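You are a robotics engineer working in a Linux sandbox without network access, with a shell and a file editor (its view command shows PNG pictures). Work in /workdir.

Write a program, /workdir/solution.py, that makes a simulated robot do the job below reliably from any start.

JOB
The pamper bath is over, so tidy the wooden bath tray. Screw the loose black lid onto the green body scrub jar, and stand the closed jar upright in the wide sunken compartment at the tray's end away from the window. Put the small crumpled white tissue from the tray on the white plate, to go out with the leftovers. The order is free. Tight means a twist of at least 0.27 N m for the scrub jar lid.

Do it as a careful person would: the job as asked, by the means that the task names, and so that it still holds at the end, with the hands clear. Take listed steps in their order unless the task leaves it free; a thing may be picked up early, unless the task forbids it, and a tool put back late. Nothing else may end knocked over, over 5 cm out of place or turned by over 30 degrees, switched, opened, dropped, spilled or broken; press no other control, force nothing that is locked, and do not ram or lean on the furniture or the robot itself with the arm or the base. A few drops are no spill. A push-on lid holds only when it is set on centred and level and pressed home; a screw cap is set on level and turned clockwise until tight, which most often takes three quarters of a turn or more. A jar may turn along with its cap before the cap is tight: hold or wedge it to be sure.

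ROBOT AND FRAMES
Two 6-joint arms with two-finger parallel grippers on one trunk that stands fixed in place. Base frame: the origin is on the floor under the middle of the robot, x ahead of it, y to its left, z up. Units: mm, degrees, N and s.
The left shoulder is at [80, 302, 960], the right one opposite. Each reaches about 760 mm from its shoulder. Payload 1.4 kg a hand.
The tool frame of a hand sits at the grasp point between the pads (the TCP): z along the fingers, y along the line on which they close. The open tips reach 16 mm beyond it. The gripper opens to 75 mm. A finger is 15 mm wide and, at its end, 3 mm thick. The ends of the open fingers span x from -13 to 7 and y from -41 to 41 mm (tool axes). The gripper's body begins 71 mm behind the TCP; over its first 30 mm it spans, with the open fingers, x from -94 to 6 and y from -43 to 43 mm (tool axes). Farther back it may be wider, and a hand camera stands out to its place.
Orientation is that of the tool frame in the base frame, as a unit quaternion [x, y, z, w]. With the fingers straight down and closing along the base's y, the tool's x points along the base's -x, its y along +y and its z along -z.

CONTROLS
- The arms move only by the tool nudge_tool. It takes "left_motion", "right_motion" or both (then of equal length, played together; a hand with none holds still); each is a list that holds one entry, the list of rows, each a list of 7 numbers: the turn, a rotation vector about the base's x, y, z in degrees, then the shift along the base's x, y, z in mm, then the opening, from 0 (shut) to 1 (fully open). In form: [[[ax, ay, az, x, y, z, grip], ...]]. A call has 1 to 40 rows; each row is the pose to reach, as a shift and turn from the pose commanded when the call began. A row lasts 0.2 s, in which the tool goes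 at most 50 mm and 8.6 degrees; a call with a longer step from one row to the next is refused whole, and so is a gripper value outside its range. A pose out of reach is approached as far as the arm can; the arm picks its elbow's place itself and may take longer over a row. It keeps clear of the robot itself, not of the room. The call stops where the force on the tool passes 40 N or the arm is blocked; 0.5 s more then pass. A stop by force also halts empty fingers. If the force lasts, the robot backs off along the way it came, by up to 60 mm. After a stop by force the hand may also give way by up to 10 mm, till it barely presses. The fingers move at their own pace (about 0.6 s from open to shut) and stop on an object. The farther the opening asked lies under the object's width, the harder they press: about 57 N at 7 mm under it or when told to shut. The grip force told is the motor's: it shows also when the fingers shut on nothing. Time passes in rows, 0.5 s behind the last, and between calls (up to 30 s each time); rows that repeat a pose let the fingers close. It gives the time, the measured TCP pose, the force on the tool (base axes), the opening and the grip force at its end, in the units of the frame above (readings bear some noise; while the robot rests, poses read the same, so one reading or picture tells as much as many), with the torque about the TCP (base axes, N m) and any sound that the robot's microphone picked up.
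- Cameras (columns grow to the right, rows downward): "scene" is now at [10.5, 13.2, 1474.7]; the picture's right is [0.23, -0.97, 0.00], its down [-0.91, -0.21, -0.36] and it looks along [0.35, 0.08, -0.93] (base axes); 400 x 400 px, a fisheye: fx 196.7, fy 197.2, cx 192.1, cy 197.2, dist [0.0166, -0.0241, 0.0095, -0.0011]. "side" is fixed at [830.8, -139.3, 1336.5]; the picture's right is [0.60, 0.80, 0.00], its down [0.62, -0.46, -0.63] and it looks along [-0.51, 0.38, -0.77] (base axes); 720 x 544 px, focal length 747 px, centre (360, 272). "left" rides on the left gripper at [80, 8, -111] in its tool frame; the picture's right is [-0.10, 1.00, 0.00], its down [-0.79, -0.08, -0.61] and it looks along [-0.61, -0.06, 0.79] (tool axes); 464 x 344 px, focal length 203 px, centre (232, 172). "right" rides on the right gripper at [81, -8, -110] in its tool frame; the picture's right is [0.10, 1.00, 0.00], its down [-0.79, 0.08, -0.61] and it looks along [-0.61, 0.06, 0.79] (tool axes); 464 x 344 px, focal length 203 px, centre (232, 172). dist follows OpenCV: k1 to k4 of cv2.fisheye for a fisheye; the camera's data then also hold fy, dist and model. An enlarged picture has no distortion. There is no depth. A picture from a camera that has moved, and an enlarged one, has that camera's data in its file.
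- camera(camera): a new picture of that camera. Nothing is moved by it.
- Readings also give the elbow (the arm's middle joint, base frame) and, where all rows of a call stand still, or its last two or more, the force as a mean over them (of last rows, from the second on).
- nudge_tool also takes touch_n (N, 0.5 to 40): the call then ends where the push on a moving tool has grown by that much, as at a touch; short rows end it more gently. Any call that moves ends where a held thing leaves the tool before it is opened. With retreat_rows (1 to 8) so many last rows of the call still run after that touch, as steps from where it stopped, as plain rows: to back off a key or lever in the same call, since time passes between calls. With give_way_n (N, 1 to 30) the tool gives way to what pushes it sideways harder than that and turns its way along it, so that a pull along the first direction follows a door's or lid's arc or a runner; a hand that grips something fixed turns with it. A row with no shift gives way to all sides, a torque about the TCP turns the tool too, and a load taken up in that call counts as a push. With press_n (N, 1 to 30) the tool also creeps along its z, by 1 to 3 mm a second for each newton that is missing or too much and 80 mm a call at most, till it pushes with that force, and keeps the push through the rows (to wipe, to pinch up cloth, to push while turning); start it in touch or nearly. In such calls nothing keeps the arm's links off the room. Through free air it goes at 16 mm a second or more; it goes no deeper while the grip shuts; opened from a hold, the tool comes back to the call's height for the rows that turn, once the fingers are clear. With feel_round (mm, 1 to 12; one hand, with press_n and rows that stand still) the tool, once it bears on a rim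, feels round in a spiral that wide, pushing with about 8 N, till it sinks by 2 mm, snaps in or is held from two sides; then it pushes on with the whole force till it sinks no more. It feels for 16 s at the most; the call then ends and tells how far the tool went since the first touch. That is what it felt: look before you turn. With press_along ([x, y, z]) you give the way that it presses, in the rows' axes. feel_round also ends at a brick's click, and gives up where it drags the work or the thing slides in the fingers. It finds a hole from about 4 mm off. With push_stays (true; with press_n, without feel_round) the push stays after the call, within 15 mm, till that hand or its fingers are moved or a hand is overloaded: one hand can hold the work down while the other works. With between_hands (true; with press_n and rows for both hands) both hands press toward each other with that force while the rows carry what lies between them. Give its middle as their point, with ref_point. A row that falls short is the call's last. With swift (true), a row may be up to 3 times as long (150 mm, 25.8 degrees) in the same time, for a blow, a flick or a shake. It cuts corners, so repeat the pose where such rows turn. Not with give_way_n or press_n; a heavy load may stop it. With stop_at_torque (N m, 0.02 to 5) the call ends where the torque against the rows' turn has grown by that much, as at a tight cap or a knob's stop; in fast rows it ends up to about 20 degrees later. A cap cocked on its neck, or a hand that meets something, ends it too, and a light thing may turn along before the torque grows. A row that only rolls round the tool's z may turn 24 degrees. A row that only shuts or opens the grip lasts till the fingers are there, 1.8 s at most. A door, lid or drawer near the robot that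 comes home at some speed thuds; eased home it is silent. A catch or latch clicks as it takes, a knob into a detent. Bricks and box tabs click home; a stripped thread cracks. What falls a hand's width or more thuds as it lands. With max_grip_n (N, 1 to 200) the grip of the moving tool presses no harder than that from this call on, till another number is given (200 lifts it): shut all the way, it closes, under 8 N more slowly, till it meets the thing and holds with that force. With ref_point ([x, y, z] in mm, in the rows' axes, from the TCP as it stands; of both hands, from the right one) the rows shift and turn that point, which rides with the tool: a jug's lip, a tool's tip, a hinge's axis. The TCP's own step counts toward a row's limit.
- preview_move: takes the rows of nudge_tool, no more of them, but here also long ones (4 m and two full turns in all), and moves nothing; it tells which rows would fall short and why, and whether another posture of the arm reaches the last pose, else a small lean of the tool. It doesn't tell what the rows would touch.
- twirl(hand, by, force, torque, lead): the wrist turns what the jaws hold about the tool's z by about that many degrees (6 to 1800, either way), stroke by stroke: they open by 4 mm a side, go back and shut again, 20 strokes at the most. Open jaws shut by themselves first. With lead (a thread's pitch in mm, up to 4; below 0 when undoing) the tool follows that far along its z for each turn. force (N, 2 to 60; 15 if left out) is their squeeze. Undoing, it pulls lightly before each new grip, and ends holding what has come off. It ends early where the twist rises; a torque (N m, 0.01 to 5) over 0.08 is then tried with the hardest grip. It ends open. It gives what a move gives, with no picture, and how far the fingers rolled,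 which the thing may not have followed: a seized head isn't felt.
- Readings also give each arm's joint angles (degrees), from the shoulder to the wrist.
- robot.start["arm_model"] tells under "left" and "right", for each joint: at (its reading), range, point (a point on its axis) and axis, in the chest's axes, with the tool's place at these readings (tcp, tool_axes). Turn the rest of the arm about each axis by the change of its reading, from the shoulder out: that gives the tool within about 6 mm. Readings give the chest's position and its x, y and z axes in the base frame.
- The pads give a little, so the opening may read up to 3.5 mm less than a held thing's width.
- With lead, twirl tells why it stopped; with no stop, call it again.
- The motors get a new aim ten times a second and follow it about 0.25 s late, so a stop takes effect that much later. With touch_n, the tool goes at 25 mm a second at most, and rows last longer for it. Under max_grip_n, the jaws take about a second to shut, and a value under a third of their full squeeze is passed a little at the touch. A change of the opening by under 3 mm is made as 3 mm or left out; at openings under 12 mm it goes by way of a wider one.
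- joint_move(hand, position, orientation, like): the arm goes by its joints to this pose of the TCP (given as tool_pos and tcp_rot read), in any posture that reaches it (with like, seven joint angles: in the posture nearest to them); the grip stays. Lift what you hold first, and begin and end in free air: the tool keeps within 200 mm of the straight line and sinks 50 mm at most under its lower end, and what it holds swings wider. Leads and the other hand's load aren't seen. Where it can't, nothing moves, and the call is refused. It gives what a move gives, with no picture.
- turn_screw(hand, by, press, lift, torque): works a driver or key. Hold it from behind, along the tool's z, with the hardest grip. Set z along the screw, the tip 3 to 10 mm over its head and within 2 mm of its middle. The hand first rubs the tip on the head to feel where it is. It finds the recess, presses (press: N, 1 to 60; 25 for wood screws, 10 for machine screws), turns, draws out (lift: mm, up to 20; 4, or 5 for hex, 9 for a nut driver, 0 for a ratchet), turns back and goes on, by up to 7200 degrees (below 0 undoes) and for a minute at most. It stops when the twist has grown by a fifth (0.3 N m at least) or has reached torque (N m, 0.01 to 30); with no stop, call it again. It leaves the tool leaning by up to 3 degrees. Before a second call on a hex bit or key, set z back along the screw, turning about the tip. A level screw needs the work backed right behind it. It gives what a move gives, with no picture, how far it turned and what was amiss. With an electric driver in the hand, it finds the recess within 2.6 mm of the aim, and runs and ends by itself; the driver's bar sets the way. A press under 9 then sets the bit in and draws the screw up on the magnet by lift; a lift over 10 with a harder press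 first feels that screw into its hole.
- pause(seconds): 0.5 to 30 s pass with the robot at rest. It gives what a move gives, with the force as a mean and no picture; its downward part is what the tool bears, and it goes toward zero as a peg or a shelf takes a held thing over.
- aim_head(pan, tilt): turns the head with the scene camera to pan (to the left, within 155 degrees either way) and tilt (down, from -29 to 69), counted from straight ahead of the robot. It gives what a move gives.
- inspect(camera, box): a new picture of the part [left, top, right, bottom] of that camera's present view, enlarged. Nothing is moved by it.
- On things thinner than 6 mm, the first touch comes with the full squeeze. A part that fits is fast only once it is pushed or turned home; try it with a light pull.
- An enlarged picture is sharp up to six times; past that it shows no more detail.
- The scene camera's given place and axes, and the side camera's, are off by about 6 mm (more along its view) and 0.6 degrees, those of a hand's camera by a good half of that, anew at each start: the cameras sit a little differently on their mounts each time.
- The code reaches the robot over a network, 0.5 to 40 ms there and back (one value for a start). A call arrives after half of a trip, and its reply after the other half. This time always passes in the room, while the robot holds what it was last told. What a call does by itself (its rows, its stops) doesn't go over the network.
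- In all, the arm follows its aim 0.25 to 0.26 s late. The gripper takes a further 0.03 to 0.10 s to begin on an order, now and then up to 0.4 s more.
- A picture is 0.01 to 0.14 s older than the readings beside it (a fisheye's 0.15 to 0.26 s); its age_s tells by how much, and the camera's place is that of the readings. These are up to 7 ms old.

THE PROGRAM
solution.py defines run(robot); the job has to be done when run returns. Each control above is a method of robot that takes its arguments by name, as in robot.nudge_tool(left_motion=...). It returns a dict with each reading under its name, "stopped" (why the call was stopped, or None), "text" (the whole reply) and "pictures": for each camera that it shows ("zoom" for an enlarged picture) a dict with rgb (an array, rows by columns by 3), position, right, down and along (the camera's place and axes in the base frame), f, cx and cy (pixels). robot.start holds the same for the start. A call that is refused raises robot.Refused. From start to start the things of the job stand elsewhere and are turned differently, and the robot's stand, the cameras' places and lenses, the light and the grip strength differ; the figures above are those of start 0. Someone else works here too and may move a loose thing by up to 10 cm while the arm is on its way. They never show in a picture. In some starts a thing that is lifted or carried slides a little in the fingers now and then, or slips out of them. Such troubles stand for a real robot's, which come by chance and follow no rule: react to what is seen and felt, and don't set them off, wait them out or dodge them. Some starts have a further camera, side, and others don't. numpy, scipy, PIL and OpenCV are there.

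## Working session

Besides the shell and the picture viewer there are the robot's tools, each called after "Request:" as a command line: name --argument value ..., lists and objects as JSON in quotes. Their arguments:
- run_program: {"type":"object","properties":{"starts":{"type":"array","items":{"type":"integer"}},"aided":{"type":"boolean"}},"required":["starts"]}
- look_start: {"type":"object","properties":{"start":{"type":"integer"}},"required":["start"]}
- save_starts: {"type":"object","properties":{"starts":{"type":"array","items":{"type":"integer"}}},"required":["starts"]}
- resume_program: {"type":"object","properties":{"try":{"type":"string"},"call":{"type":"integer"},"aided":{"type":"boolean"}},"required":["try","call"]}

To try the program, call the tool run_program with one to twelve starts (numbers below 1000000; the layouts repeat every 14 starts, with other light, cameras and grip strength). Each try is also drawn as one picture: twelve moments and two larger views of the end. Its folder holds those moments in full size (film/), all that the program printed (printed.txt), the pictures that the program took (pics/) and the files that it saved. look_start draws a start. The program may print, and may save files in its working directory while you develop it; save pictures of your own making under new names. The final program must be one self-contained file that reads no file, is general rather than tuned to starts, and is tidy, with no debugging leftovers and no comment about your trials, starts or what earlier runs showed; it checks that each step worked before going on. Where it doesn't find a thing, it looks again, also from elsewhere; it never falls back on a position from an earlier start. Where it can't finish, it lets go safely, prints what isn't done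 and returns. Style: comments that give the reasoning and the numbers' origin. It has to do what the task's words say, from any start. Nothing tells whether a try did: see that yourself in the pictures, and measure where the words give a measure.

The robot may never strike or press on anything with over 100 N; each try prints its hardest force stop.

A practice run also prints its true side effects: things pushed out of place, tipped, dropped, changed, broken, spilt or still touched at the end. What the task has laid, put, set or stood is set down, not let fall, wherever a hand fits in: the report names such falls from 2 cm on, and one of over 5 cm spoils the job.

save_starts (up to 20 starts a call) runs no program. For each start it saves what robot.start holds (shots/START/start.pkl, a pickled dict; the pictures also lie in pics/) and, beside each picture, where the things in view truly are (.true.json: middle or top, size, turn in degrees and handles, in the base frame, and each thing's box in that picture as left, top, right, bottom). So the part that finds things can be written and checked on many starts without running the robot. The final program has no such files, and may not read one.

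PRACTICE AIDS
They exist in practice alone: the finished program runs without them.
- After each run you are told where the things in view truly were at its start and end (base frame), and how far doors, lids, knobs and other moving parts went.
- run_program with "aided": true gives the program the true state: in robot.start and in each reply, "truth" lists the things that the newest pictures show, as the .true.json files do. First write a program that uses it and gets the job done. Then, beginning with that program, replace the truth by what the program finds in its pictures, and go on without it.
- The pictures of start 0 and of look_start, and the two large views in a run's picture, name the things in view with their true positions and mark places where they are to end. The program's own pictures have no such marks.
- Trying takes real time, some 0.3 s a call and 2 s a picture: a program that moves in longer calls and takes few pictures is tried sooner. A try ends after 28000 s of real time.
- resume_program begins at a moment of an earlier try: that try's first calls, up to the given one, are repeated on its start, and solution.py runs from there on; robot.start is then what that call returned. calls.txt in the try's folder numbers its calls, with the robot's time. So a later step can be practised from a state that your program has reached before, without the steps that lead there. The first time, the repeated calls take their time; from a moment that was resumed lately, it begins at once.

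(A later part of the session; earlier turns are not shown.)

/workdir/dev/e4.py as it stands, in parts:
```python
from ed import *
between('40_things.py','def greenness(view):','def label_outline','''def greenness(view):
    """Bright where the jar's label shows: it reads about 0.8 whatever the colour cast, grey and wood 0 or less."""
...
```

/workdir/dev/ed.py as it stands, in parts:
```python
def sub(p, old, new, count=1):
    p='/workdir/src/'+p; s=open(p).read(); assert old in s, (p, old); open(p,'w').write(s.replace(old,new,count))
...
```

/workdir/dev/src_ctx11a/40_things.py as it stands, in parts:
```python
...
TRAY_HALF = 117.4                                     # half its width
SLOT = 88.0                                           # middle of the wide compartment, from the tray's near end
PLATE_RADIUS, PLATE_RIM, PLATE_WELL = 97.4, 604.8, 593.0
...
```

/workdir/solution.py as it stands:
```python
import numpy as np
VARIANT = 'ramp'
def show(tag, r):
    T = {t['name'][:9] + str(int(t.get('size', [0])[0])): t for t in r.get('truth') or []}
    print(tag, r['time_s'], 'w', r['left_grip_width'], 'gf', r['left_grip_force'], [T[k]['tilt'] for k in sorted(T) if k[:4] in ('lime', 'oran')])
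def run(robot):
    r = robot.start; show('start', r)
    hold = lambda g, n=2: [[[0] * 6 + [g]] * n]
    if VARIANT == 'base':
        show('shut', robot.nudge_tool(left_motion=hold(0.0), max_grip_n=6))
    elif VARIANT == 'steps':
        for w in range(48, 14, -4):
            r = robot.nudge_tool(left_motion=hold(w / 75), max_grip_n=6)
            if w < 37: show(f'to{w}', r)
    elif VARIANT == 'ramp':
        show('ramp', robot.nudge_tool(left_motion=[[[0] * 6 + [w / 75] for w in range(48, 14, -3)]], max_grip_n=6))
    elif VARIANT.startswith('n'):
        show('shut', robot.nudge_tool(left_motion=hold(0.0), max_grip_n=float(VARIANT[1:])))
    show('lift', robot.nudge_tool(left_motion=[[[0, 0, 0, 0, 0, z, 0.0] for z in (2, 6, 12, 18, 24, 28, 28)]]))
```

```bash
cd /workdir && cat src/60_jar.py
```

```text
# ---------------------------------------------------------------- the jar

NECK_GRIP = 3.0       # TCP over the rim: the pads then lie on the neck and miss the wider body
LID_GRIP = 5.0        # TCP over the lid's top: the tips end 2 mm above its lower edge
JAR_WEIGHT = 3.0      # some 250 ml of scrub and the jar itself
HOVER = 715.0         # the fingertips then pass 15 mm above the jar, however it stands
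HOLD_HEADING = 68.0   # from here the right hand passes between the robot's shoulder and the tray's corner
HOOK_TIP, HOOK_DEPTH = 20.0, 6.5    # the lid's tilt while it is hooked on, and its low edge's depth under the rim
HOLD_TILT, HOLD_LEAN = 20.0, 67.0   # together nearly square, so that the left hand can turn above the right
# Heights of the carried jar's bottom. Just over the bars, it would not fall out from between the fingers and topple
# if it slipped; it only goes higher to pass the lid.
OVER_BARS, OVER_LID = 601.0, 612.0
# The tilted jar's bottom: here it clears the bars by 10 mm, and the right hand's camera stays 45 mm short of the tray.
HOLD_PLACE = (0.0, 74.0, 618.0)
# The turning arm reads the lid's twist plus its own friction of some 0.15 N m, the holding arm reads it less its
# friction. So the lid's true twist lies between the two, well over the 0.27 N m that count as tight.
TIGHT_TWIST, TIGHT_DRIVING, TIGHT_HOLDING, TWIST_LIMIT = 0.27, 0.6, 0.35, 0.85


class JarJob:
    """The lid is as wide as the open hand, and the light jar spins along well before the lid is tight.

    So the jar goes into the compartment first, which makes room to slide the hand onto the lid. The lid is started
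    there, lifted with the jar, and tightened in the air while the right hand holds the jar from the side.
    """

    name = "closing the scrub jar and standing it in the end compartment"

    def __init__(self, bench):
        self.bench, self.left, self.right = bench, bench.left, bench.right
        self.jar_axis = self.lid_axis = UP
        self.capped = self.tight = False
        self.with_jar = False       # the left hand has the jar, not just the lid
        self.top_in_hand = None     # middle of the lid's top, or where that would be on the open jar, in tool axes
        self.axis_in_hand = None
        self.carry_height = OVER_LID
        self.way_in = []            # poses through which the right hand has come up to the jar

    def work(self):
        """Look at the jar, do what it needs next, stand it in the compartment and look again."""
        self.bench.overlook(10, 190)
        for _ in range(5):
            self.see_jar()
            if self.tight and self.in_slot():
                return
            if angle(self.jar_axis) > FALLEN:
                self.raise_jar()
                continue
            if self.capped or self.in_slot():
                self.close_jar()
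            else:
                self.take_jar()
            self.stand_jar()
        raise Trouble("the jar does not stand upright in the compartment")

    def close_jar(self):
        """Put the lid on if need be and tighten it; the closed jar ends hanging in the left hand."""
        if self.capped:
            self.take_lid_on_jar()
        else:
            self.take_lid()
            self.put_lid()
        if self.in_slot() and not self.tight:
            self.start_thread()
        self.lift_jar()
        for _ in range(3):
            if not self.tight:
                self.swing_jar(HOLD_HEADING - 15, HOLD_TILT)
                self.hold_jar()
                self.tight = self.screw()
                self.let_go_of_jar()
        if not self.tight:
            raise Trouble("the lid does not get tight")

    def put_aside(self):
        """After a mishap: the jar goes into the compartment, a loose lid back on the tray."""
        left, right = self.left, self.right
        if right.grip and not left.grip:
            right.set_down()
        if self.way_in:
            self.let_go_of_jar()
        if left.grip and not self.with_jar:
            self.lay_lid_down()
        elif left.grip and angle(self.held()[1]) < FALLEN:
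            self.stand_jar()

    @property
    def across(self):
        """Heading across the tray, which is nearly straight away from the left shoulder."""
        return self.bench.tray.heading - 90

    @property
    def slot(self):
        return self.bench.tray.point(0, SLOT, FLOOR)

    @property
    def rim(self):
        return self.bench.jar + JAR_HEIGHT * self.jar_axis

    def in_slot(self):
        """Upright on the compartment's floor, with room for the fingers to either side."""
        across, along, z = self.bench.tray.local(self.bench.jar)
        return angle(self.jar_axis) < 8 and abs(across) < 45 and abs(along - SLOT) < 18 and z < (FLOOR + DECK) / 2

    def jar_body(self):
        return self.bench.jar + tilting(UP, self.jar_axis).apply(drum(JAR_RADIUS + 3, 0, CLOSED_HEIGHT))

    def held(self):
        """Top and axis of what the left hand holds."""
        return self.left.to_world(self.top_in_hand), self.left.orientation.apply(self.axis_in_hand)

    def note_held(self, top, axis):
        """Remember how the thing sits in the left hand."""
        self.top_in_hand = self.left.to_tool(top) * [1, 0, 1]   # the fingers centre it
        self.axis_in_hand = self.left.orientation.inv().apply(axis)

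    def held_body(self, height):
        top, axis = self.held()
        return top + tilting(UP, axis).apply(drum(LID_RADIUS + 5, -height - 2, 2))

    def upright(self, heading):
        """The hand's orientation at this heading in which what it holds is upright."""
        return tilting(attitude(heading, 0).apply(self.axis_in_hand), UP) * attitude(heading, 0)

    def resting(self, place, axis, heights, slack):
        """A thing that looks about upright at a known height is so, and the rest is the hand's own error."""
        height = min(heights, key=lambda z: abs(z - place[2]))
        if angle(axis) > slack or abs(height - place[2]) > 9:
            return place, axis
        self.left.correct(np.zeros(3), (height - place[2]) * UP)
        return at_height(place, height), UP

    def approach(self, grip, axis, leans, posts):
        """Orientation and way forward that bring the hand onto a round thing, as square to the tray as may be."""
        bench, cloud, tilt, best = self.bench, hand_cloud(75), tilting(UP, axis), (-np.inf,)
        for lean in leans:
            for swing in (0, 15, -15, 30, -30, 45, -45, 60, -60, 75, -75, 90, -90):
                frame, ahead = tilt * attitude(self.across + swing, lean), tilt.apply(level(self.across + swing))
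                if min(bench.reach(self.left, grip + way, frame) for way in (8 * ahead, 45 * UP)) > 4:
                    room = min(bench.clearance(grip + way * ahead + frame.apply(cloud), bench.posts() + posts)
                               for way in (-28, -12, 4))
                    if room > 7:
                        return frame, ahead
                    best = max(best, (room, frame, ahead), key=lambda choice: choice[0])
        if best[0] < 0:
            raise Trouble("the hand has no room to take hold")
        return best[1:]

    def look_for_jar(self, guess):
        """Bottom and axis of the jar and whether it is capped, as seen from above this place; or None."""
        bench, left = self.bench, self.left
        for _ in range(2):
            bench.jar, self.jar_axis = guess, UP
            above = at_height(guess, HOVER) - 10 * level(self.across)
            bench.travel(left, above, self.approach(above, UP, (16, 22, 28), [])[0], height=HOVER, speed=18)
            bench.register(left, [self.jar_body()])
            seen = sure(find_jar(bench.look(left, JAR_VIEW), guess), 0.47)
            if seen is None:
                break
            # Off to one side the picture cuts the jar, which is then easily misread; so the hand moves over it.
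            label = at_height(seen[0] + np.mean(LABEL) * seen[1], guess[2])
            if np.linalg.norm(label - guess) < JAR_RADIUS:
                return seen
            guess = label
        return None

    def see_jar(self):
        """Find where and how the jar stands, and whether the lid is on it."""
        bench = self.bench
        # Where it is not as last seen, the hand searches the compartment and the tray up to the plate.
        search = [bench.tray.point(across, *place) for place in ((SLOT, FLOOR), (200, DECK)) for across in (-50, 50)]
        for guess in (bench.jar, self.slot, *search):
            seen = guess is not None and self.look_for_jar(guess)
            if seen:
                bench.jar, self.jar_axis = self.resting(*seen[:2], (DECK, FLOOR), 8)
                self.capped, self.tight = seen[2], seen[2] and self.tight
                return
        bench.jar = None
        raise Trouble("the jar is not in sight")

    def see_mouth(self, view, span):
        """Whether the open jar is within `span` of where it was; its place is then brought up to date."""
        axis = self.jar_axis
        rim = sure(find_mouth(view, self.rim, axis, (span, span, 8)), 0.45)
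        if rim is not None:
            self.bench.jar, self.jar_axis = self.resting(rim - JAR_HEIGHT * axis, axis, (DECK, FLOOR), 8)
        return rim is not None

    def see_lid(self, box, span, enough=0.55):
        """The same for the loose lid."""
        pose = sure(fit_lying_lid(self.bench.look(self.left, box), self.bench.lid, span), enough)
        if pose is not None:
            self.bench.lid, self.lid_axis = self.resting(*pose, (DECK + LID_HEIGHT,), 5)
        return pose is not None

    def see_held_lid(self):
        """Take note if the lid has slid in the fingers by more than the picture errs."""
        top, axis = self.held()
        pose = sure(fit_raised_lid(self.bench.look(self.left, GRIP_VIEW), top, axis), 0.5)
        if pose is not None and (np.linalg.norm(pose[0] - top) > 3 or angle(pose[1], axis) > 3):
            self.note_held(*pose)

    def see_held_jar(self):
        """The same for the jar, which also shows that it hangs from the lid at all."""
        bottom, axis = self.hanging()
        pose = sure(fit_label(self.bench.look(self.left, CLOSE_UP), bottom, axis, (16, 16, 12)), 0.4)
        if pose is None:
            self.with_jar, self.left.load = not self.capped, 0.0
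            raise Trouble("the jar does not hang in the hand")
        if np.linalg.norm(pose[0] - bottom) > 6 or angle(pose[1], axis) > 5:
            self.note_held(pose[0] + CLOSED_HEIGHT * pose[1], pose[1])

    def take_jar(self):
        """Lift the open jar by its neck."""
        bench, left = self.bench, self.left
        frame = self.approach(self.rim + NECK_GRIP * self.jar_axis, self.jar_axis, (16, 22, 28, 8), [])[0]
        left.go(self.rim + 45 * self.jar_axis, frame, speed=15)
        left.settle(self.rim + 24 * self.jar_axis, frame, within=3, speed=10, tries=2)
        if not self.see_mouth(bench.look(left, CLOSE_UP), 16):
            raise Trouble("the jar is not where it was")
        grip = self.rim + NECK_GRIP * self.jar_axis
        left.settle(grip + 19 * self.jar_axis, frame, within=1.2)
        left.settle(grip, frame, within=2.0, speed=5, tries=2)
        left.grasp(62, 71, "jar's neck")   # 69 mm over its thread, less what the pads give
        self.note_held(bench.jar + CLOSED_HEIGHT * self.jar_axis, self.jar_axis)
        self.lift_jar()

    def take_lid(self):
        """Come down 28 mm behind the lid's middle, where it is narrow enough, and slide on: it then centres itself."""
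        bench, left = self.bench, self.left
        jar = [(bench.jar, JAR_RADIUS, FLOOR, FLOOR + JAR_HEIGHT)]
        for bench.lid in bench.sightings(bench.lid, bench.spot_lid, ((0, 190), (-30, 260))):
            frame, ahead = self.approach(bench.lid + LID_GRIP * UP, UP, (22, 26, 30, 16), jar)
            bench.travel(left, bench.lid - 28 * ahead + 70 * UP, frame, height=700)
            bench.register(left, [self.jar_body()])
            if self.see_lid(CLOSE_UP, 30):
                break
        else:
            raise Trouble("the lid is not in sight")
        frame, ahead = self.approach(bench.lid + LID_GRIP * self.lid_axis, self.lid_axis, (22, 26, 30, 16), jar)
        left.settle(bench.lid - 28 * ahead + 26 * self.lid_axis, frame, speed=6, tries=3)
        if not self.see_lid(CLOSE_UP, 12):
            raise Trouble("the lid is not where it was")
        grip = bench.lid + LID_GRIP * self.lid_axis
        left.settle(grip - 28 * ahead, frame, speed=6, tries=3)
        left.go(grip + 2 * ahead, frame, speed=4, touching=True)
        self.with_jar = False
        left.grasp(70, 74.6, "lid")   # 74.8 mm, less what the pads give
        self.see_lid(GRIP_VIEW, 16, 0.25)   # sliding on pushes it along a little
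        self.note_held(bench.lid, self.lid_axis)
        left.go(left.position + 30 * UP, frame, speed=8)

    def take_lid_on_jar(self):
        """Take hold of a lid that already sits on the jar."""
        bench, left = self.bench, self.left
        top, axis = bench.jar + (CLOSED_HEIGHT + 2) * self.jar_axis, self.jar_axis
        frame, ahead = self.approach(top + LID_GRIP * axis, axis, (22, 26, 30, 16), [])
        left.go(top - 28 * ahead + 45 * axis, frame, speed=12)
        left.settle(top - 28 * ahead + 26 * axis, frame, speed=6, tries=3)
        (top, _), match = fit_raised_lid(bench.look(left, CLOSE_UP), top, axis)
        if match < 0.4:
            raise Trouble("the jar is not where it was")
        self.slide_on(top + LID_GRIP * axis, frame, ahead)
        self.note_held(top, axis)
        self.see_held_lid()

    def slide_on(self, grip, frame, ahead):
        """Pushing on blindly would tip the jar, so the fingertips first centre it from just behind its widest place."""
        left = self.left
        left.settle(grip - 28 * ahead, frame, speed=6, tries=3)
        self.with_jar = True
        for way in (-15, 0) if self.capped else (0,):   # the bare neck has room to spare
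            left.release()
            left.go(grip + way * ahead, frame, speed=3, touching=True)
            left.grasp(60, 74.6, "jar's top")
            self.note_held(self.bench.jar + CLOSED_HEIGHT * self.jar_axis, self.jar_axis)
            grip = grip + left.orientation.apply(left.to_tool(grip) * [0, -1, 0])

    def over_fallen(self, grip, standing):
        """The hand's orientation and way onto the fallen jar's top, and how far to spin it while standing it up."""
        bench, tilt, heading = self.bench, tilting(UP, self.jar_axis), azimuth(self.jar_axis)
        cloud = hand_cloud(75)[hand_cloud(75)[:, 2] < -15]

        def room(upright, spin):
            poses = (grip, tilt * upright), (standing + CLOSED_HEIGHT * UP, turn(spin * UP) * upright)
            points = np.vstack([position + frame.apply(cloud) for position, frame in poses])
            reach = min(bench.reach(self.left, *pose) for pose in poses)
            return min(reach, points[:, 2].min() - END_BAR, distance(points, bench.posts()), 12)

        ways = [(attitude(heading, lean), spin) for spin in (0, 45, -45, 90, -90) for lean in (45, 55, 65)]
        upright, spin = max(ways, key=lambda way: room(*way))
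        if room(upright, spin) < 3:
            raise Trouble("the hand has no room to stand the jar up")
        return tilt * upright, tilt.apply(level(heading)), spin

    def raise_jar(self):
        """Take the fallen jar by its top and stand it up where it lies."""
        bench, left = self.bench, self.left
        across, along, _ = bench.tray.local(bench.jar + JAR_HEIGHT / 2 * self.jar_axis)
        standing = bench.tray.point(np.clip(across, -55, 55), *((SLOT, FLOOR) if along < SLOT + 55 else (along, DECK)))
        height = CLOSED_HEIGHT + 3 if self.capped else JAR_HEIGHT + 3
        frame, ahead, _ = self.over_fallen(bench.jar + height * self.jar_axis, standing)
        bench.travel(left, bench.jar + height * self.jar_axis - 55 * ahead, frame, height=HOVER, speed=18)
        pose = sure(fit_label(bench.look(left, JAR_VIEW), bench.jar, self.jar_axis, (24, 24, 16)), 0.4)
        if pose is None:
            raise Trouble("the jar is not where it was")
        bottom, axis = bench.jar, self.jar_axis = pose
        frame, ahead, spin = self.over_fallen(bottom + height * axis, standing)
        self.slide_on(bottom + height * axis, frame, ahead)
        # The fingers hold it badly against tipping, so the low edge of its bottom keeps just off the ground.
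        low, swing, poses = bottom[2] - BASE_RADIUS * np.hypot(*axis[:2]), tilting(axis, UP).as_rotvec(degrees=True), []
        for share in eased((angle(axis) + abs(spin)) / 3):
            z = low + 5 * min(1, 4 * share) + BASE_RADIUS * np.sin(np.radians(angle(axis) * (1 - share)))
            place = at_height(bottom + share * (standing - bottom), z)
            rotation = turn(share * swing) * turn(share * spin * axis)
            poses.append((place + rotation.apply(left.position - bottom), rotation * left.orientation))
        left.load = JAR_WEIGHT
        left.follow(poses, slack=5, touching=True)
        left.set_down()
        bench.jar, bench.lid = standing, None   # the head may have taken the fallen jar's mouth for the lid
        left.release()
        left.go(left.position + 30 * UP, speed=3)

    def lay_lid_down(self):
        """Put the lid on the free stretch between compartment and plate, to be taken anew."""
        bench, left = self.bench, self.left
        frame = self.upright(self.across)
        top = bench.tray.point(10, 195, DECK + LID_HEIGHT + 12)
        bench.travel(left, top - frame.apply(self.top_in_hand), frame, height=700, speed=15)
        left.set_down()
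        left.release()
        left.go(left.position - 14 * level(left.heading) + 20 * UP, speed=3)   # straight up, it would cling

    def hooked(self, edge, tip):
        """The hand's pose that has the lid tipped up by `tip`, its rear lower inner edge at `edge`."""
        aside = level(self.across + 90)
        frame = turn(-tip * aside) * self.upright(self.across)
        axis = frame.apply(self.axis_in_hand)
        top = edge + THREAD_RADIUS * np.cross(aside, axis) + LID_HEIGHT * axis
        return top - frame.apply(self.top_in_hand), frame

    def put_lid(self):
        """Hook the tilted lid behind the neck, draw it forward and close it like a hinge.

        The lid fits within a millimetre, which the arm cannot hit; this way its skirt centres the jar instead.
        """
        bench, left = self.bench, self.left
        ahead = level(self.across)
        for _ in range(3):
            bench.travel(left, *self.hooked(self.rim + 20 * UP + 6 * ahead, 0), height=690, speed=15)
            self.see_held_lid()
            view = bench.register(left, [self.jar_body(), self.held_body(LID_HEIGHT)])
            view.hide(self.held_body(LID_HEIGHT))
            if not self.see_mouth(view, 20):
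                raise Trouble("the jar is not where it was")
            # Going from 14 mm short of the neck to 8 mm past it catches the neck with 4 mm of error either way.
            edge = self.rim - THREAD_RADIUS * ahead - HOOK_DEPTH * UP
            left.settle(*self.hooked(edge - 14 * ahead + 17 * UP, HOOK_TIP), within=2, tries=3)
            left.settle(*self.hooked(edge - 14 * ahead, HOOK_TIP), speed=4, within=1.5, tries=2)
            left.go(*self.hooked(edge + 8 * ahead, HOOK_TIP), speed=2, touching=True)
            left.follow([self.hooked(edge + (8 + 3 * s) * ahead, HOOK_TIP * (1 - s)) for s in eased(12)], touching=True)
            left.go(left.position - 2 * UP - 2 * ahead, speed=1.5, push=3.0)
            self.see_held_lid()
            # On the rim the lid stands its full height above it; over the neck it sinks by 8 mm.
            if self.held()[0][2] < self.rim[2] + LID_HEIGHT - 4:
                self.capped = self.with_jar = True
                return
            left.go(left.position + 20 * UP, speed=4)
        raise Trouble("the lid does not sink onto the neck")

    def start_thread(self):
        """Wind the wrist back, then screw as far as it goes; pressing down keeps the jar from turning along."""
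        left, pivot = self.left, self.held()[0]
        left.sweep(pivot, UP, left.sweep_room(pivot, UP, 1), push=3.0)
        left.sweep(pivot, UP, -left.sweep_room(pivot, UP, -1), push=12.0)
        left.go(left.position, touching=True)

    def hanging(self):
        """Bottom and axis of the jar as it hangs in the hand."""
        top, axis = self.held()
        return top - CLOSED_HEIGHT * axis, axis

    def carrying(self, bottom, heading, tilt):
        """The hand's pose that holds the jar there, its top tilted away from the right hand."""
        frame = turn(tilt * level(HOLD_HEADING + 90)) * self.upright(heading)
        return bottom + frame.apply(CLOSED_HEIGHT * self.axis_in_hand - self.top_in_hand), frame

    def lift_jar(self):
        """Lift the jar no higher than its way to the compartment needs, and see that it has come along."""
        left, (bottom, axis), lid = self.left, self.hanging(), self.bench.lid
        way = np.linspace(bottom, self.slot, 8)[1:]
        free = self.capped or (lid is not None and distance(way, [(lid, LID_RADIUS, FLOOR, OVER_LID)]) > JAR_RADIUS + 3)
        self.with_jar, left.load, self.carry_height = True, JAR_WEIGHT, OVER_BARS if free else OVER_LID
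        left.go(left.position + (self.carry_height - bottom[2] + JAR_RADIUS * np.hypot(*axis[:2])) * UP, speed=5)
        self.see_held_jar()

    def swing_jar(self, heading, tilt):
        """Bring the hanging jar above the compartment, turned and tilted."""
        left = self.left
        if abs(heading - left.heading) > 20:
            left.sweep(*self.hanging(), heading - left.heading)
        place = self.bench.tray.point(*HOLD_PLACE) if tilt else at_height(self.slot, self.carry_height)
        left.settle(*self.carrying(place, heading, tilt), within=3, speed=10, tries=2)
        self.bench.register(left, [self.held_body(CLOSED_HEIGHT)])
        self.see_held_jar()

    def beside(self, distance, rise):
        """The right hand's pose that far from the hanging jar's axis, leaning as far as its wrist allows."""
        bottom, axis = self.hanging()
        # Farther off it swings round the jar, which keeps the forearm 30 mm clear of the robot's own front.
        heading = HOLD_HEADING + 0.3 * max(distance - 65, 0)
        position = bottom + 20 * axis - distance * level(heading) + rise * UP
        for lean in np.arange(HOLD_LEAN, 30, -1):
            if self.bench.reach(self.right, position, attitude(heading, lean)) > 3:
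                break
        return position, attitude(heading, lean)

    def hold_jar(self):
        """Steer the right hand onto the hanging jar by its label."""
        right, (bottom, axis) = self.right, self.hanging()
        self.way_in = [self.beside(112, 45)]
        right.glide(*self.way_in[0])   # a straight way would fold the forearm against the robot's shoulder
        for distance, rise, span in ((105, 10, 36), (65, 12, 12)):
            self.way_in.append(self.beside(distance, rise))
            right.settle(*self.way_in[-1], within=2.5, speed=12, tries=3)
            pose = sure(fit_closed_jar(self.bench.look(right, SIDE_VIEW), bottom, axis, (span,) * 3), 0.25)
            if pose is None:
                raise Trouble("the right hand does not see the jar")
            # The left hand knows where the jar is, so whatever else the picture says is the right hand's own error.
            swing = 0.9 * np.degrees(np.cross(pose[1], axis))
            right.correct(swing, bottom - right.position - turn(swing).apply(pose[0] - right.position))
        right.settle(*self.beside(42, 10), within=1.5, tries=3)
        # The fingertips stop just short of the jar's widest place, which would only barely pass between them.
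        right.go(*self.beside(19, 7), speed=4)
        right.grasp(66, 74, "jar")

    def screw(self):
        """Turn the lid step by step until both arms feel it tight; False if the wrist runs out first."""
        left, right = self.left, self.right
        pivot, axis = self.hanging()
        arm, frame, room = left.position - pivot, left.orientation, left.sweep_room(pivot, axis, -1)
        driving = 0.3   # so that the first step is a short one, in case the lid is nearly home
        for _ in range(50):
            done = -(left.orientation * frame.inv()).as_rotvec(degrees=True) @ axis % 360
            # The wrist is a spring: each degree that it aims past the lid adds at most 0.17 N m to the twist.
            step = 9 if driving < 0.25 else 3 if driving < 0.5 else 1.5
            aim = (done + 20) % 360 - 20 + driving / STIFFNESS[-1] + step
            if aim > room:
                return False
            swing = turn(-aim * axis)
            left.go(pivot + swing.apply(arm), swing * frame, touching=True)
            driving, holding = left.twist(pivot, axis), -right.twist(pivot, axis)
            if driving > TIGHT_DRIVING and holding > (TIGHT_HOLDING if driving < TWIST_LIMIT else TIGHT_TWIST):
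                print(f"The lid is tight: the turning hand reads {driving:.2f} N m, the holding hand {holding:.2f}.")
                return True
            if driving > TWIST_LIMIT:
                break
        raise Trouble("something other than the thread holds the lid back")

    def let_go_of_jar(self):
        """Unwind the left wrist first, or the jar would snap round as the right hand opens."""
        self.left.go(self.left.position, touching=True)
        self.right.open()
        while self.way_in:
            pose = self.way_in.pop()
            self.right.go(*pose, speed=6 if len(self.way_in) > 1 else 20, slack=20)

    def stand_jar(self):
        """Lower the jar between the compartment's walls until the floor bears it."""
        bench, left = self.bench, self.left
        self.swing_jar(self.across, 0)
        standing, frame = self.carrying(self.slot, self.across, 0)
        left.settle(standing + 30 * UP, frame, within=2.5)
        left.go(standing + 4 * UP, frame, speed=5)
        left.go(standing - UP, frame, speed=2, push=JAR_WEIGHT + 1.5)
        # The walls are 23 mm high, so a jar that has caught on one stays well above the floor.
        if left.position[2] > standing[2] + 12:
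            left.go(standing + 40 * UP, frame, speed=5)
            raise Trouble("the jar does not sink to the compartment's floor")
        bench.jar = at_height(self.hanging()[0], FLOOR)
        left.release()
        left.go(left.position + 30 * UP, speed=3)   # the lid fits the open hand so snugly that any other way drags it
```

```bash
cd /workdir && cat src/70_tissue.py src/80_run.py
```

```text
# ---------------------------------------------------------------- the tissue

TISSUE_OPENING = 54.0     # a little more than its longest side of 42 mm, and still slim enough for the things beside it
TISSUE_LIFT = 40.0        # clears wrapper, rails and the plate's rim, yet a slip would be no real fall
PLATE_VIEW = (-45, 320)   # above this place on the tray the hand sees the whole plate


class TissueJob:
    """The tissue lies beside the wine glass, so the hand comes in flat from the side, under the bowl."""

    name = "putting the tissue on the plate"

    def __init__(self, bench):
        self.bench, self.left = bench, bench.left
        self.wrapper = None
        self.carried = False

    def work(self):
        """Choose a free spot on the plate, bring the tissue there and see that it lies there."""
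        bench = self.bench
        bench.overlook(10, 190)   # rails, end and plate all show here, which fixes the hand's error best
        view = bench.overlook(*PLATE_VIEW)
        if (self.carried or bench.tissue is None) and tissue_on_plate(view, bench.plate) > 1:
            return
        spot = find_free_spot(view, bench.plate) - bench.plate
        self.take()
        self.put(spot)
        if tissue_on_plate(bench.overlook(*PLATE_VIEW), bench.plate) < 1:
            raise Trouble("the tissue does not show on the plate")

    def put_aside(self):
        """After a mishap the tissue may be set down wherever it is."""

    def room(self, position, frame):
        """How much the hand in this pose has to spare, each thing counted by what a touch would do to it."""
        bench = self.bench
        if bench.reach(self.left, position, frame) < 6:
            return -np.inf
        cloud = hand_cloud(TISSUE_OPENING)
        points = position + frame.apply(cloud)
        behind_tips = points[cloud[:, 2] < -15]
        across, _, z = bench.tray.local(behind_tips).T
        tray = np.hypot((np.abs(across) - TRAY_HALF).clip(0), (z - END_BAR).clip(0)).min()
        plate, foot, *glass = bench.posts()
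        room = min(distance(points, glass), 10 + min(tray, distance(behind_tips, [plate]), distance(points, [foot])))
        if self.wrapper is not None:
            dome = [(self.wrapper, WRAPPER_RADIUS, DECK, self.wrapper[2] + 4),
                    (self.wrapper, 0.65 * WRAPPER_RADIUS, DECK, DECK + WRAPPER_HEIGHT)]
            room = min(room, 20 + distance(points, dome))
        return room

    def approach(self, place, leans, enough):
        """Heading and lean with the most room at this place; of equal ones, that straight from the shoulder."""
        natural = azimuth(place - self.left.chain.points[0])
        room, heading, lean = max(
            (min(self.room(place, attitude(natural + swing, lean)), enough) - 0.01 * (abs(swing) + lean),
             natural + swing, lean) for swing in range(-72, 73, 8) for lean in leans)
        if room < 8:   # about twice what the corrected hand errs by
            raise Trouble("the hand has no room there")
        return heading, lean

    def hover(self, heading, rise, leans, low=False):
        """Go to a pose behind and above the tissue, as upright as the glass and the arm's reach allow, and look.

        Returns None where there is no room for that. A `low` look may show too little of tray and plate to go by.
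        """
        bench, left = self.bench, self.left
        for back in (50, 75, 100):
            for lean in leans:
                position, frame = bench.tissue - back * level(heading) + rise * UP, attitude(heading, lean)
                if self.room(position, frame) > 25:
                    left.settle(position, frame, within=4, speed=18, tries=2)
                    return bench.close_up(left, bench.register(left, needed=not low), bench.tissue)
        return None

    def take(self):
        """Look at the tissue from above, again from the side that it is taken from, and pinch it lightly."""
        bench, left = self.bench, self.left
        left.opening = TISSUE_OPENING / 75
        for guess in bench.sightings(bench.tissue, bench.spot_tissue, (PLATE_VIEW, (-40, 390))):
            bench.tissue = guess
            view = self.hover(azimuth(guess - left.chain.points[0]) - 20, 160, (20, 26, 32))
            bench.tissue = view and sure(find_tissue(view, guess, (30, 30, 0)), 0.5)
            if bench.tissue is not None:
                break
        else:
            raise Trouble("the tissue is not in sight")
        self.wrapper = sure(find_wrapper(view, bench.tissue, 70), 0.5)
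        heading, lean = self.approach(bench.tissue + 3 * UP, range(24, 69, 4), 26)
        frame, ahead, aside = attitude(heading, lean), level(heading), level(heading + 90)
        # From this low the picture tells the tissue's bearing well, but not its distance.
        view = self.hover(heading, 105, (min(lean, 38), lean), low=True)
        seen = view and sure(find_tissue(view, bench.tissue, (20, 20, 0)), 0.4)
        if seen is None:
            raise Trouble("the tissue is not where it was")
        grip = bench.tissue + aside * ((seen - bench.tissue) @ aside) + 3 * UP - 3 * ahead
        left.settle(grip - 28 * ahead + 32 * UP, frame, within=2, speed=12, tries=3)
        left.go(grip, frame, speed=5, touching=True)
        left.grasp(8, 48, "tissue", firmly=False)
        self.carried = True
        left.go(left.position - 6 * ahead + TISSUE_LIFT * UP, frame, speed=6)

    def put(self, spot):
        """Lay the tissue down at this offset from the plate's middle."""
        bench, left = self.bench, self.left
        for _ in range(3):
            down = at_height(bench.plate + spot, PLATE_WELL + TISSUE_HEIGHT / 2 + 3)
            frame = attitude(*self.approach(down, (32, 36, 40), 20))
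            above = at_height(down, left.position[2])
            left.go((left.position + above) / 2, speed=12)   # out from under the glass before the hand rights itself
            left.go(above, frame, speed=12)
            plate = sure(find_plate(bench.look(left), bench.plate, 110), 0.33)   # from here only half of its rim shows
            if plate is None or np.linalg.norm(plate - bench.plate) < 20:
                break
            bench.plate = plate
        left.settle(down + 12 * UP, frame, within=3, tries=2)
        left.go(down, frame, speed=3, push=1.0)
        left.open(left.read("grip_width") + 16)
        left.go(left.position + 45 * UP - 20 * level(left.heading), speed=6)


# ---------------------------------------------------------------- the whole job

ATTEMPTS = 6   # for each of the two jobs; every one begins with a new look


def tried(robot, step, *arguments):
    """Whether the step went through; if not, the reason is printed."""
    try:
        step(*arguments)
    except (Trouble, robot.Refused, ValueError) as trouble:   # the last is a fit that finds nothing to work on
        print(f"Trouble: {trouble}.")
        return False
    return True


def attempt(bench, job):
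    bench.survey()
    job.work()


def recover(robot, bench, job):
    """Put down what the hands hold, at its place or else where they are, and take them away from it."""
    if not tried(robot, job.put_aside):
        tried(robot, job.put_aside)   # a slip on the way changes what is left to do
    for arm in (bench.right, bench.left):
        if arm.grip:
            tried(robot, arm.set_down)
        # Fingers that have shut on nothing stay shut until they are out, so as to push nothing over.
        if arm.opening == 0 and arm.read("grip_width") > 8:
            tried(robot, arm.release, arm.read("grip_width") + 16)
    if bench.left.position[2] < CRUISE - 10:
        tried(robot, bench.left.back_off, 60)


def run(robot):
    bench = Bench(robot)
    for job in (JarJob(bench), TissueJob(bench)):
        for _ in range(ATTEMPTS):
            if tried(robot, attempt, bench, job):
                print(f"Done: {job.name}.")
                break
            recover(robot, bench, job)
        else:
            print(f"Not done: {job.name}.")
    for arm in (bench.right, bench.left):
        tried(robot, bench.park, arm)
```

```bash
cd /workdir/dev && PYTHONPATH=. python3 - <<'EOF'
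from ed import *
sub('40_things.py', 'SLOT = 88.0 ', 'SLOT = 89.5 ')
sub('70_tissue.py', 'bench.plate, 110), 0.33)', 'bench.plate, 110), 0.22)')
EOF
cd /workdir && cat dev/r5.py && ./build r5
```

```text
# dev: stale-belief tests, as if a thing had been moved after it was last seen
def stale(cls, method, when, thing, shift, before=False):
    f, state = getattr(cls, method), {'n': 0}
    def move():
        state['n'] += 1
        if state['n'] == when and getattr(BENCH, thing) is not None:
            setattr(BENCH, thing, getattr(BENCH, thing) + np.array([*shift, 0]) @ BENCH.tray.axes)
            print('   STALE', method, thing, shift, loc(getattr(BENCH, thing)))
    def g(self, *a, **k):
        if before: move()
        r = f(self, *a, **k)
        if not before: move()
        return r
    setattr(cls, method, g)
STALE = {
    50: [(Bench, 'survey', 1, 'jar', (95, 0)), (Bench, 'survey', 2, 'tissue', (0, -85))],
    51: [(JarJob, 'take_lid', 1, 'lid', (-95, 0), True), (Bench, 'survey', 2, 'tissue', (0, 45))],
    52: [(JarJob, 'take_jar', 1, 'jar', (55, 10), True), (TissueJob, 'put', 1, 'plate', (0, -70), True)],
    53: [(JarJob, 'see_lid', 1, 'lid', (-45, 0)), (TissueJob, 'approach', 1, 'tissue', (0, -40), True)],
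    54: [(Bench, 'survey', 1, 'plate', (0, -70)), (TissueJob, 'take', 1, 'plate', (0, -60), True)],
    56: [(JarJob, 'take_jar', 1, 'plate', (0, 60)), (Bench, 'overlook', 3, 'plate', (0, -25))],
    57: [(JarJob, 'screw', 1, 'plate', (0, 50)), (TissueJob, 'put', 1, 'plate', (-10, -95), True)],
    55: [(JarJob, 'put_lid', 1, 'jar', (-50, 0), True), (Bench, 'survey', 3, 'tissue', (0, -40))],
}
class Resumed:
    def __init__(s, r):
        s.r, s.Refused = r, r.Refused
        rep = r.nudge_tool(left_motion=[[[0] * 6 + [1.0]] * 2], right_motion=[[[0] * 6 + [1.0]] * 2])
        n = os.getcwd().split('start')[-1]
        import glob
        st = pickle.load(open(sorted(glob.glob(f'/workdir/runs/*_start{n}/shots.pkl'))[0], 'rb'))[0]
        s.start = {**st, **rep, 'pictures': {c: r.camera(camera=c)['pictures'][c] for c in ('left', 'right')}}
    def __getattr__(s, n): return getattr(s.r, n)
def run(robot):
    if robot.start['time_s'] > 1: return drive(Resumed(robot))
    for plan in STALE.get(int(os.getcwd().split('start')[-1]), []): stale(*plan)
    drive(robot)
1836 solution.py
```

Request:
run_program --starts '[56,57]' --aided true

```text
start 56: the program ran to its end; ended at 313 s after 167 calls; force stops 0; side effects: none; picture: runs/074_start56/film.png
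truly, at the start (base frame, mm): body scrub jar middle [399.0, 214.0, 629.0], turned -152.0 degrees; bath tray's end compartment top [368.0, 99.0, 570.0], turned -45.0 degrees; crumpled tissue middle [594.0, 436.0, 604.0], turned -15.0 degrees; snack plate middle [573.0, 273.0, 598.0], turned -45.0 degrees; scrub jar lid middle [481.0, 141.0, 595.0], turned -45.0 degrees; crumpled wrapper middle [560.0, 399.0, 599.0], turned -35.0 degrees; orange slice middle [651.0, 404.0, 733.0], turned -52.0 degrees; wine glass middle [662.0, 416.0, 697.0], turned -45.0 degrees; lime slice middle [662.0, 416.0, 721.0], turned -50.0 degrees; orange slice middle [672.0, 426.0, 722.0], turned -44.0 degrees; cheese slice middle [606.0, 235.0, 606.0], turned -33.0 degrees; chocolate bar middle [621.0, 306.0, 604.0], turned -56.0 degrees; cheese slice middle [605.0, 236.0, 602.0], turned -38.0 degrees; bath tray middle [590.0, 321.0, 580.0], turned -45.0 degrees
truly, at the end (base frame, mm): body scrub jar middle [366.0, 99.0, 611.0], turned 117.0 degrees; bath tray's end compartment top [368.0, 99.0, 570.0], turned -45.0 degrees; crumpled tissue middle [561.0, 277.0, 609.0], turned -34.0 degrees; snack plate middle [573.0, 273.0, 598.0], turned -45.0 degrees; crumpled wrapper middle [560.0, 399.0, 599.0], turned -35.0 degrees; orange slice middle [651.0, 404.0, 735.0], turned -52.0 degrees; wine glass middle [662.0, 416.0, 697.0], turned -45.0 degrees; scrub jar lid middle [366.0, 99.0, 647.0], turned -45.0 degrees; lime slice middle [662.0, 416.0, 721.0], turned -50.0 degrees
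truly, parts that move: wire book rest turns from 0 (shut) to 35 (open) degrees: -0 at the start, -0 to -0 on the way, -0 at the end

start 57: the program ran to its end; ended at 263 s after 142 calls; force stops 0; side effects: none; picture: runs/074_start57/film.png
truly, at the start (base frame, mm): body scrub jar middle [399.0, 194.0, 629.0], turned -128.0 degrees; bath tray's end compartment top [368.0, 99.0, 570.0], turned -45.0 degrees; crumpled tissue middle [594.0, 436.0, 604.0], turned -15.0 degrees; snack plate middle [573.0, 273.0, 598.0], turned -45.0 degrees; crumpled wrapper middle [560.0, 399.0, 599.0], turned -35.0 degrees; scrub jar lid middle [481.0, 141.0, 595.0], turned -45.0 degrees; orange slice middle [651.0, 404.0, 733.0], turned -52.0 degrees; wine glass middle [662.0, 416.0, 697.0], turned -45.0 degrees; lime slice middle [662.0, 416.0, 721.0], turned -50.0 degrees; bath tray middle [590.0, 321.0, 580.0], turned -45.0 degrees; chocolate bar middle [621.0, 306.0, 604.0], turned -56.0 degrees; orange slice middle [672.0, 426.0, 722.0], turned -44.0 degrees; cheese slice middle [606.0, 235.0, 606.0], turned -33.0 degrees; cheese slice middle [605.0, 236.0, 602.0], turned -38.0 degrees
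truly, at the end (base frame, mm): body scrub jar middle [361.0, 108.0, 611.0], turned 138.0 degrees; bath tray's end compartment top [368.0, 99.0, 570.0], turned -45.0 degrees; crumpled tissue middle [561.0, 277.0, 609.0], turned -16.0 degrees; snack plate middle [573.0, 273.0, 598.0], turned -45.0 degrees; crumpled wrapper middle [560.0, 399.0, 599.0], turned -35.0 degrees; orange slice middle [651.0, 404.0, 733.0], turned -52.0 degrees; wine glass middle [662.0, 416.0, 697.0], turned -45.0 degrees; lime slice middle [662.0, 416.0, 721.0], turned -50.0 degrees; orange slice middle [672.0, 426.0, 722.0], turned -44.0 degrees
truly, parts that move: wire book rest turns from 0 (shut) to 35 (open) degrees: -0 at the start, -0 to -0 on the way, -0 at the end
```

```bash
cd /workdir && ./build && awk 'length>120' solution.py; python3 -m pyflakes solution.py 2>/dev/null; grep -n "truth\|pickle\|open(" solution.py | grep -v "\.open(\|def open"; cp solution.py dev/solution_ctx12a.py && cp -r src dev/src_ctx12a
```

```text
1707 solution.py
```

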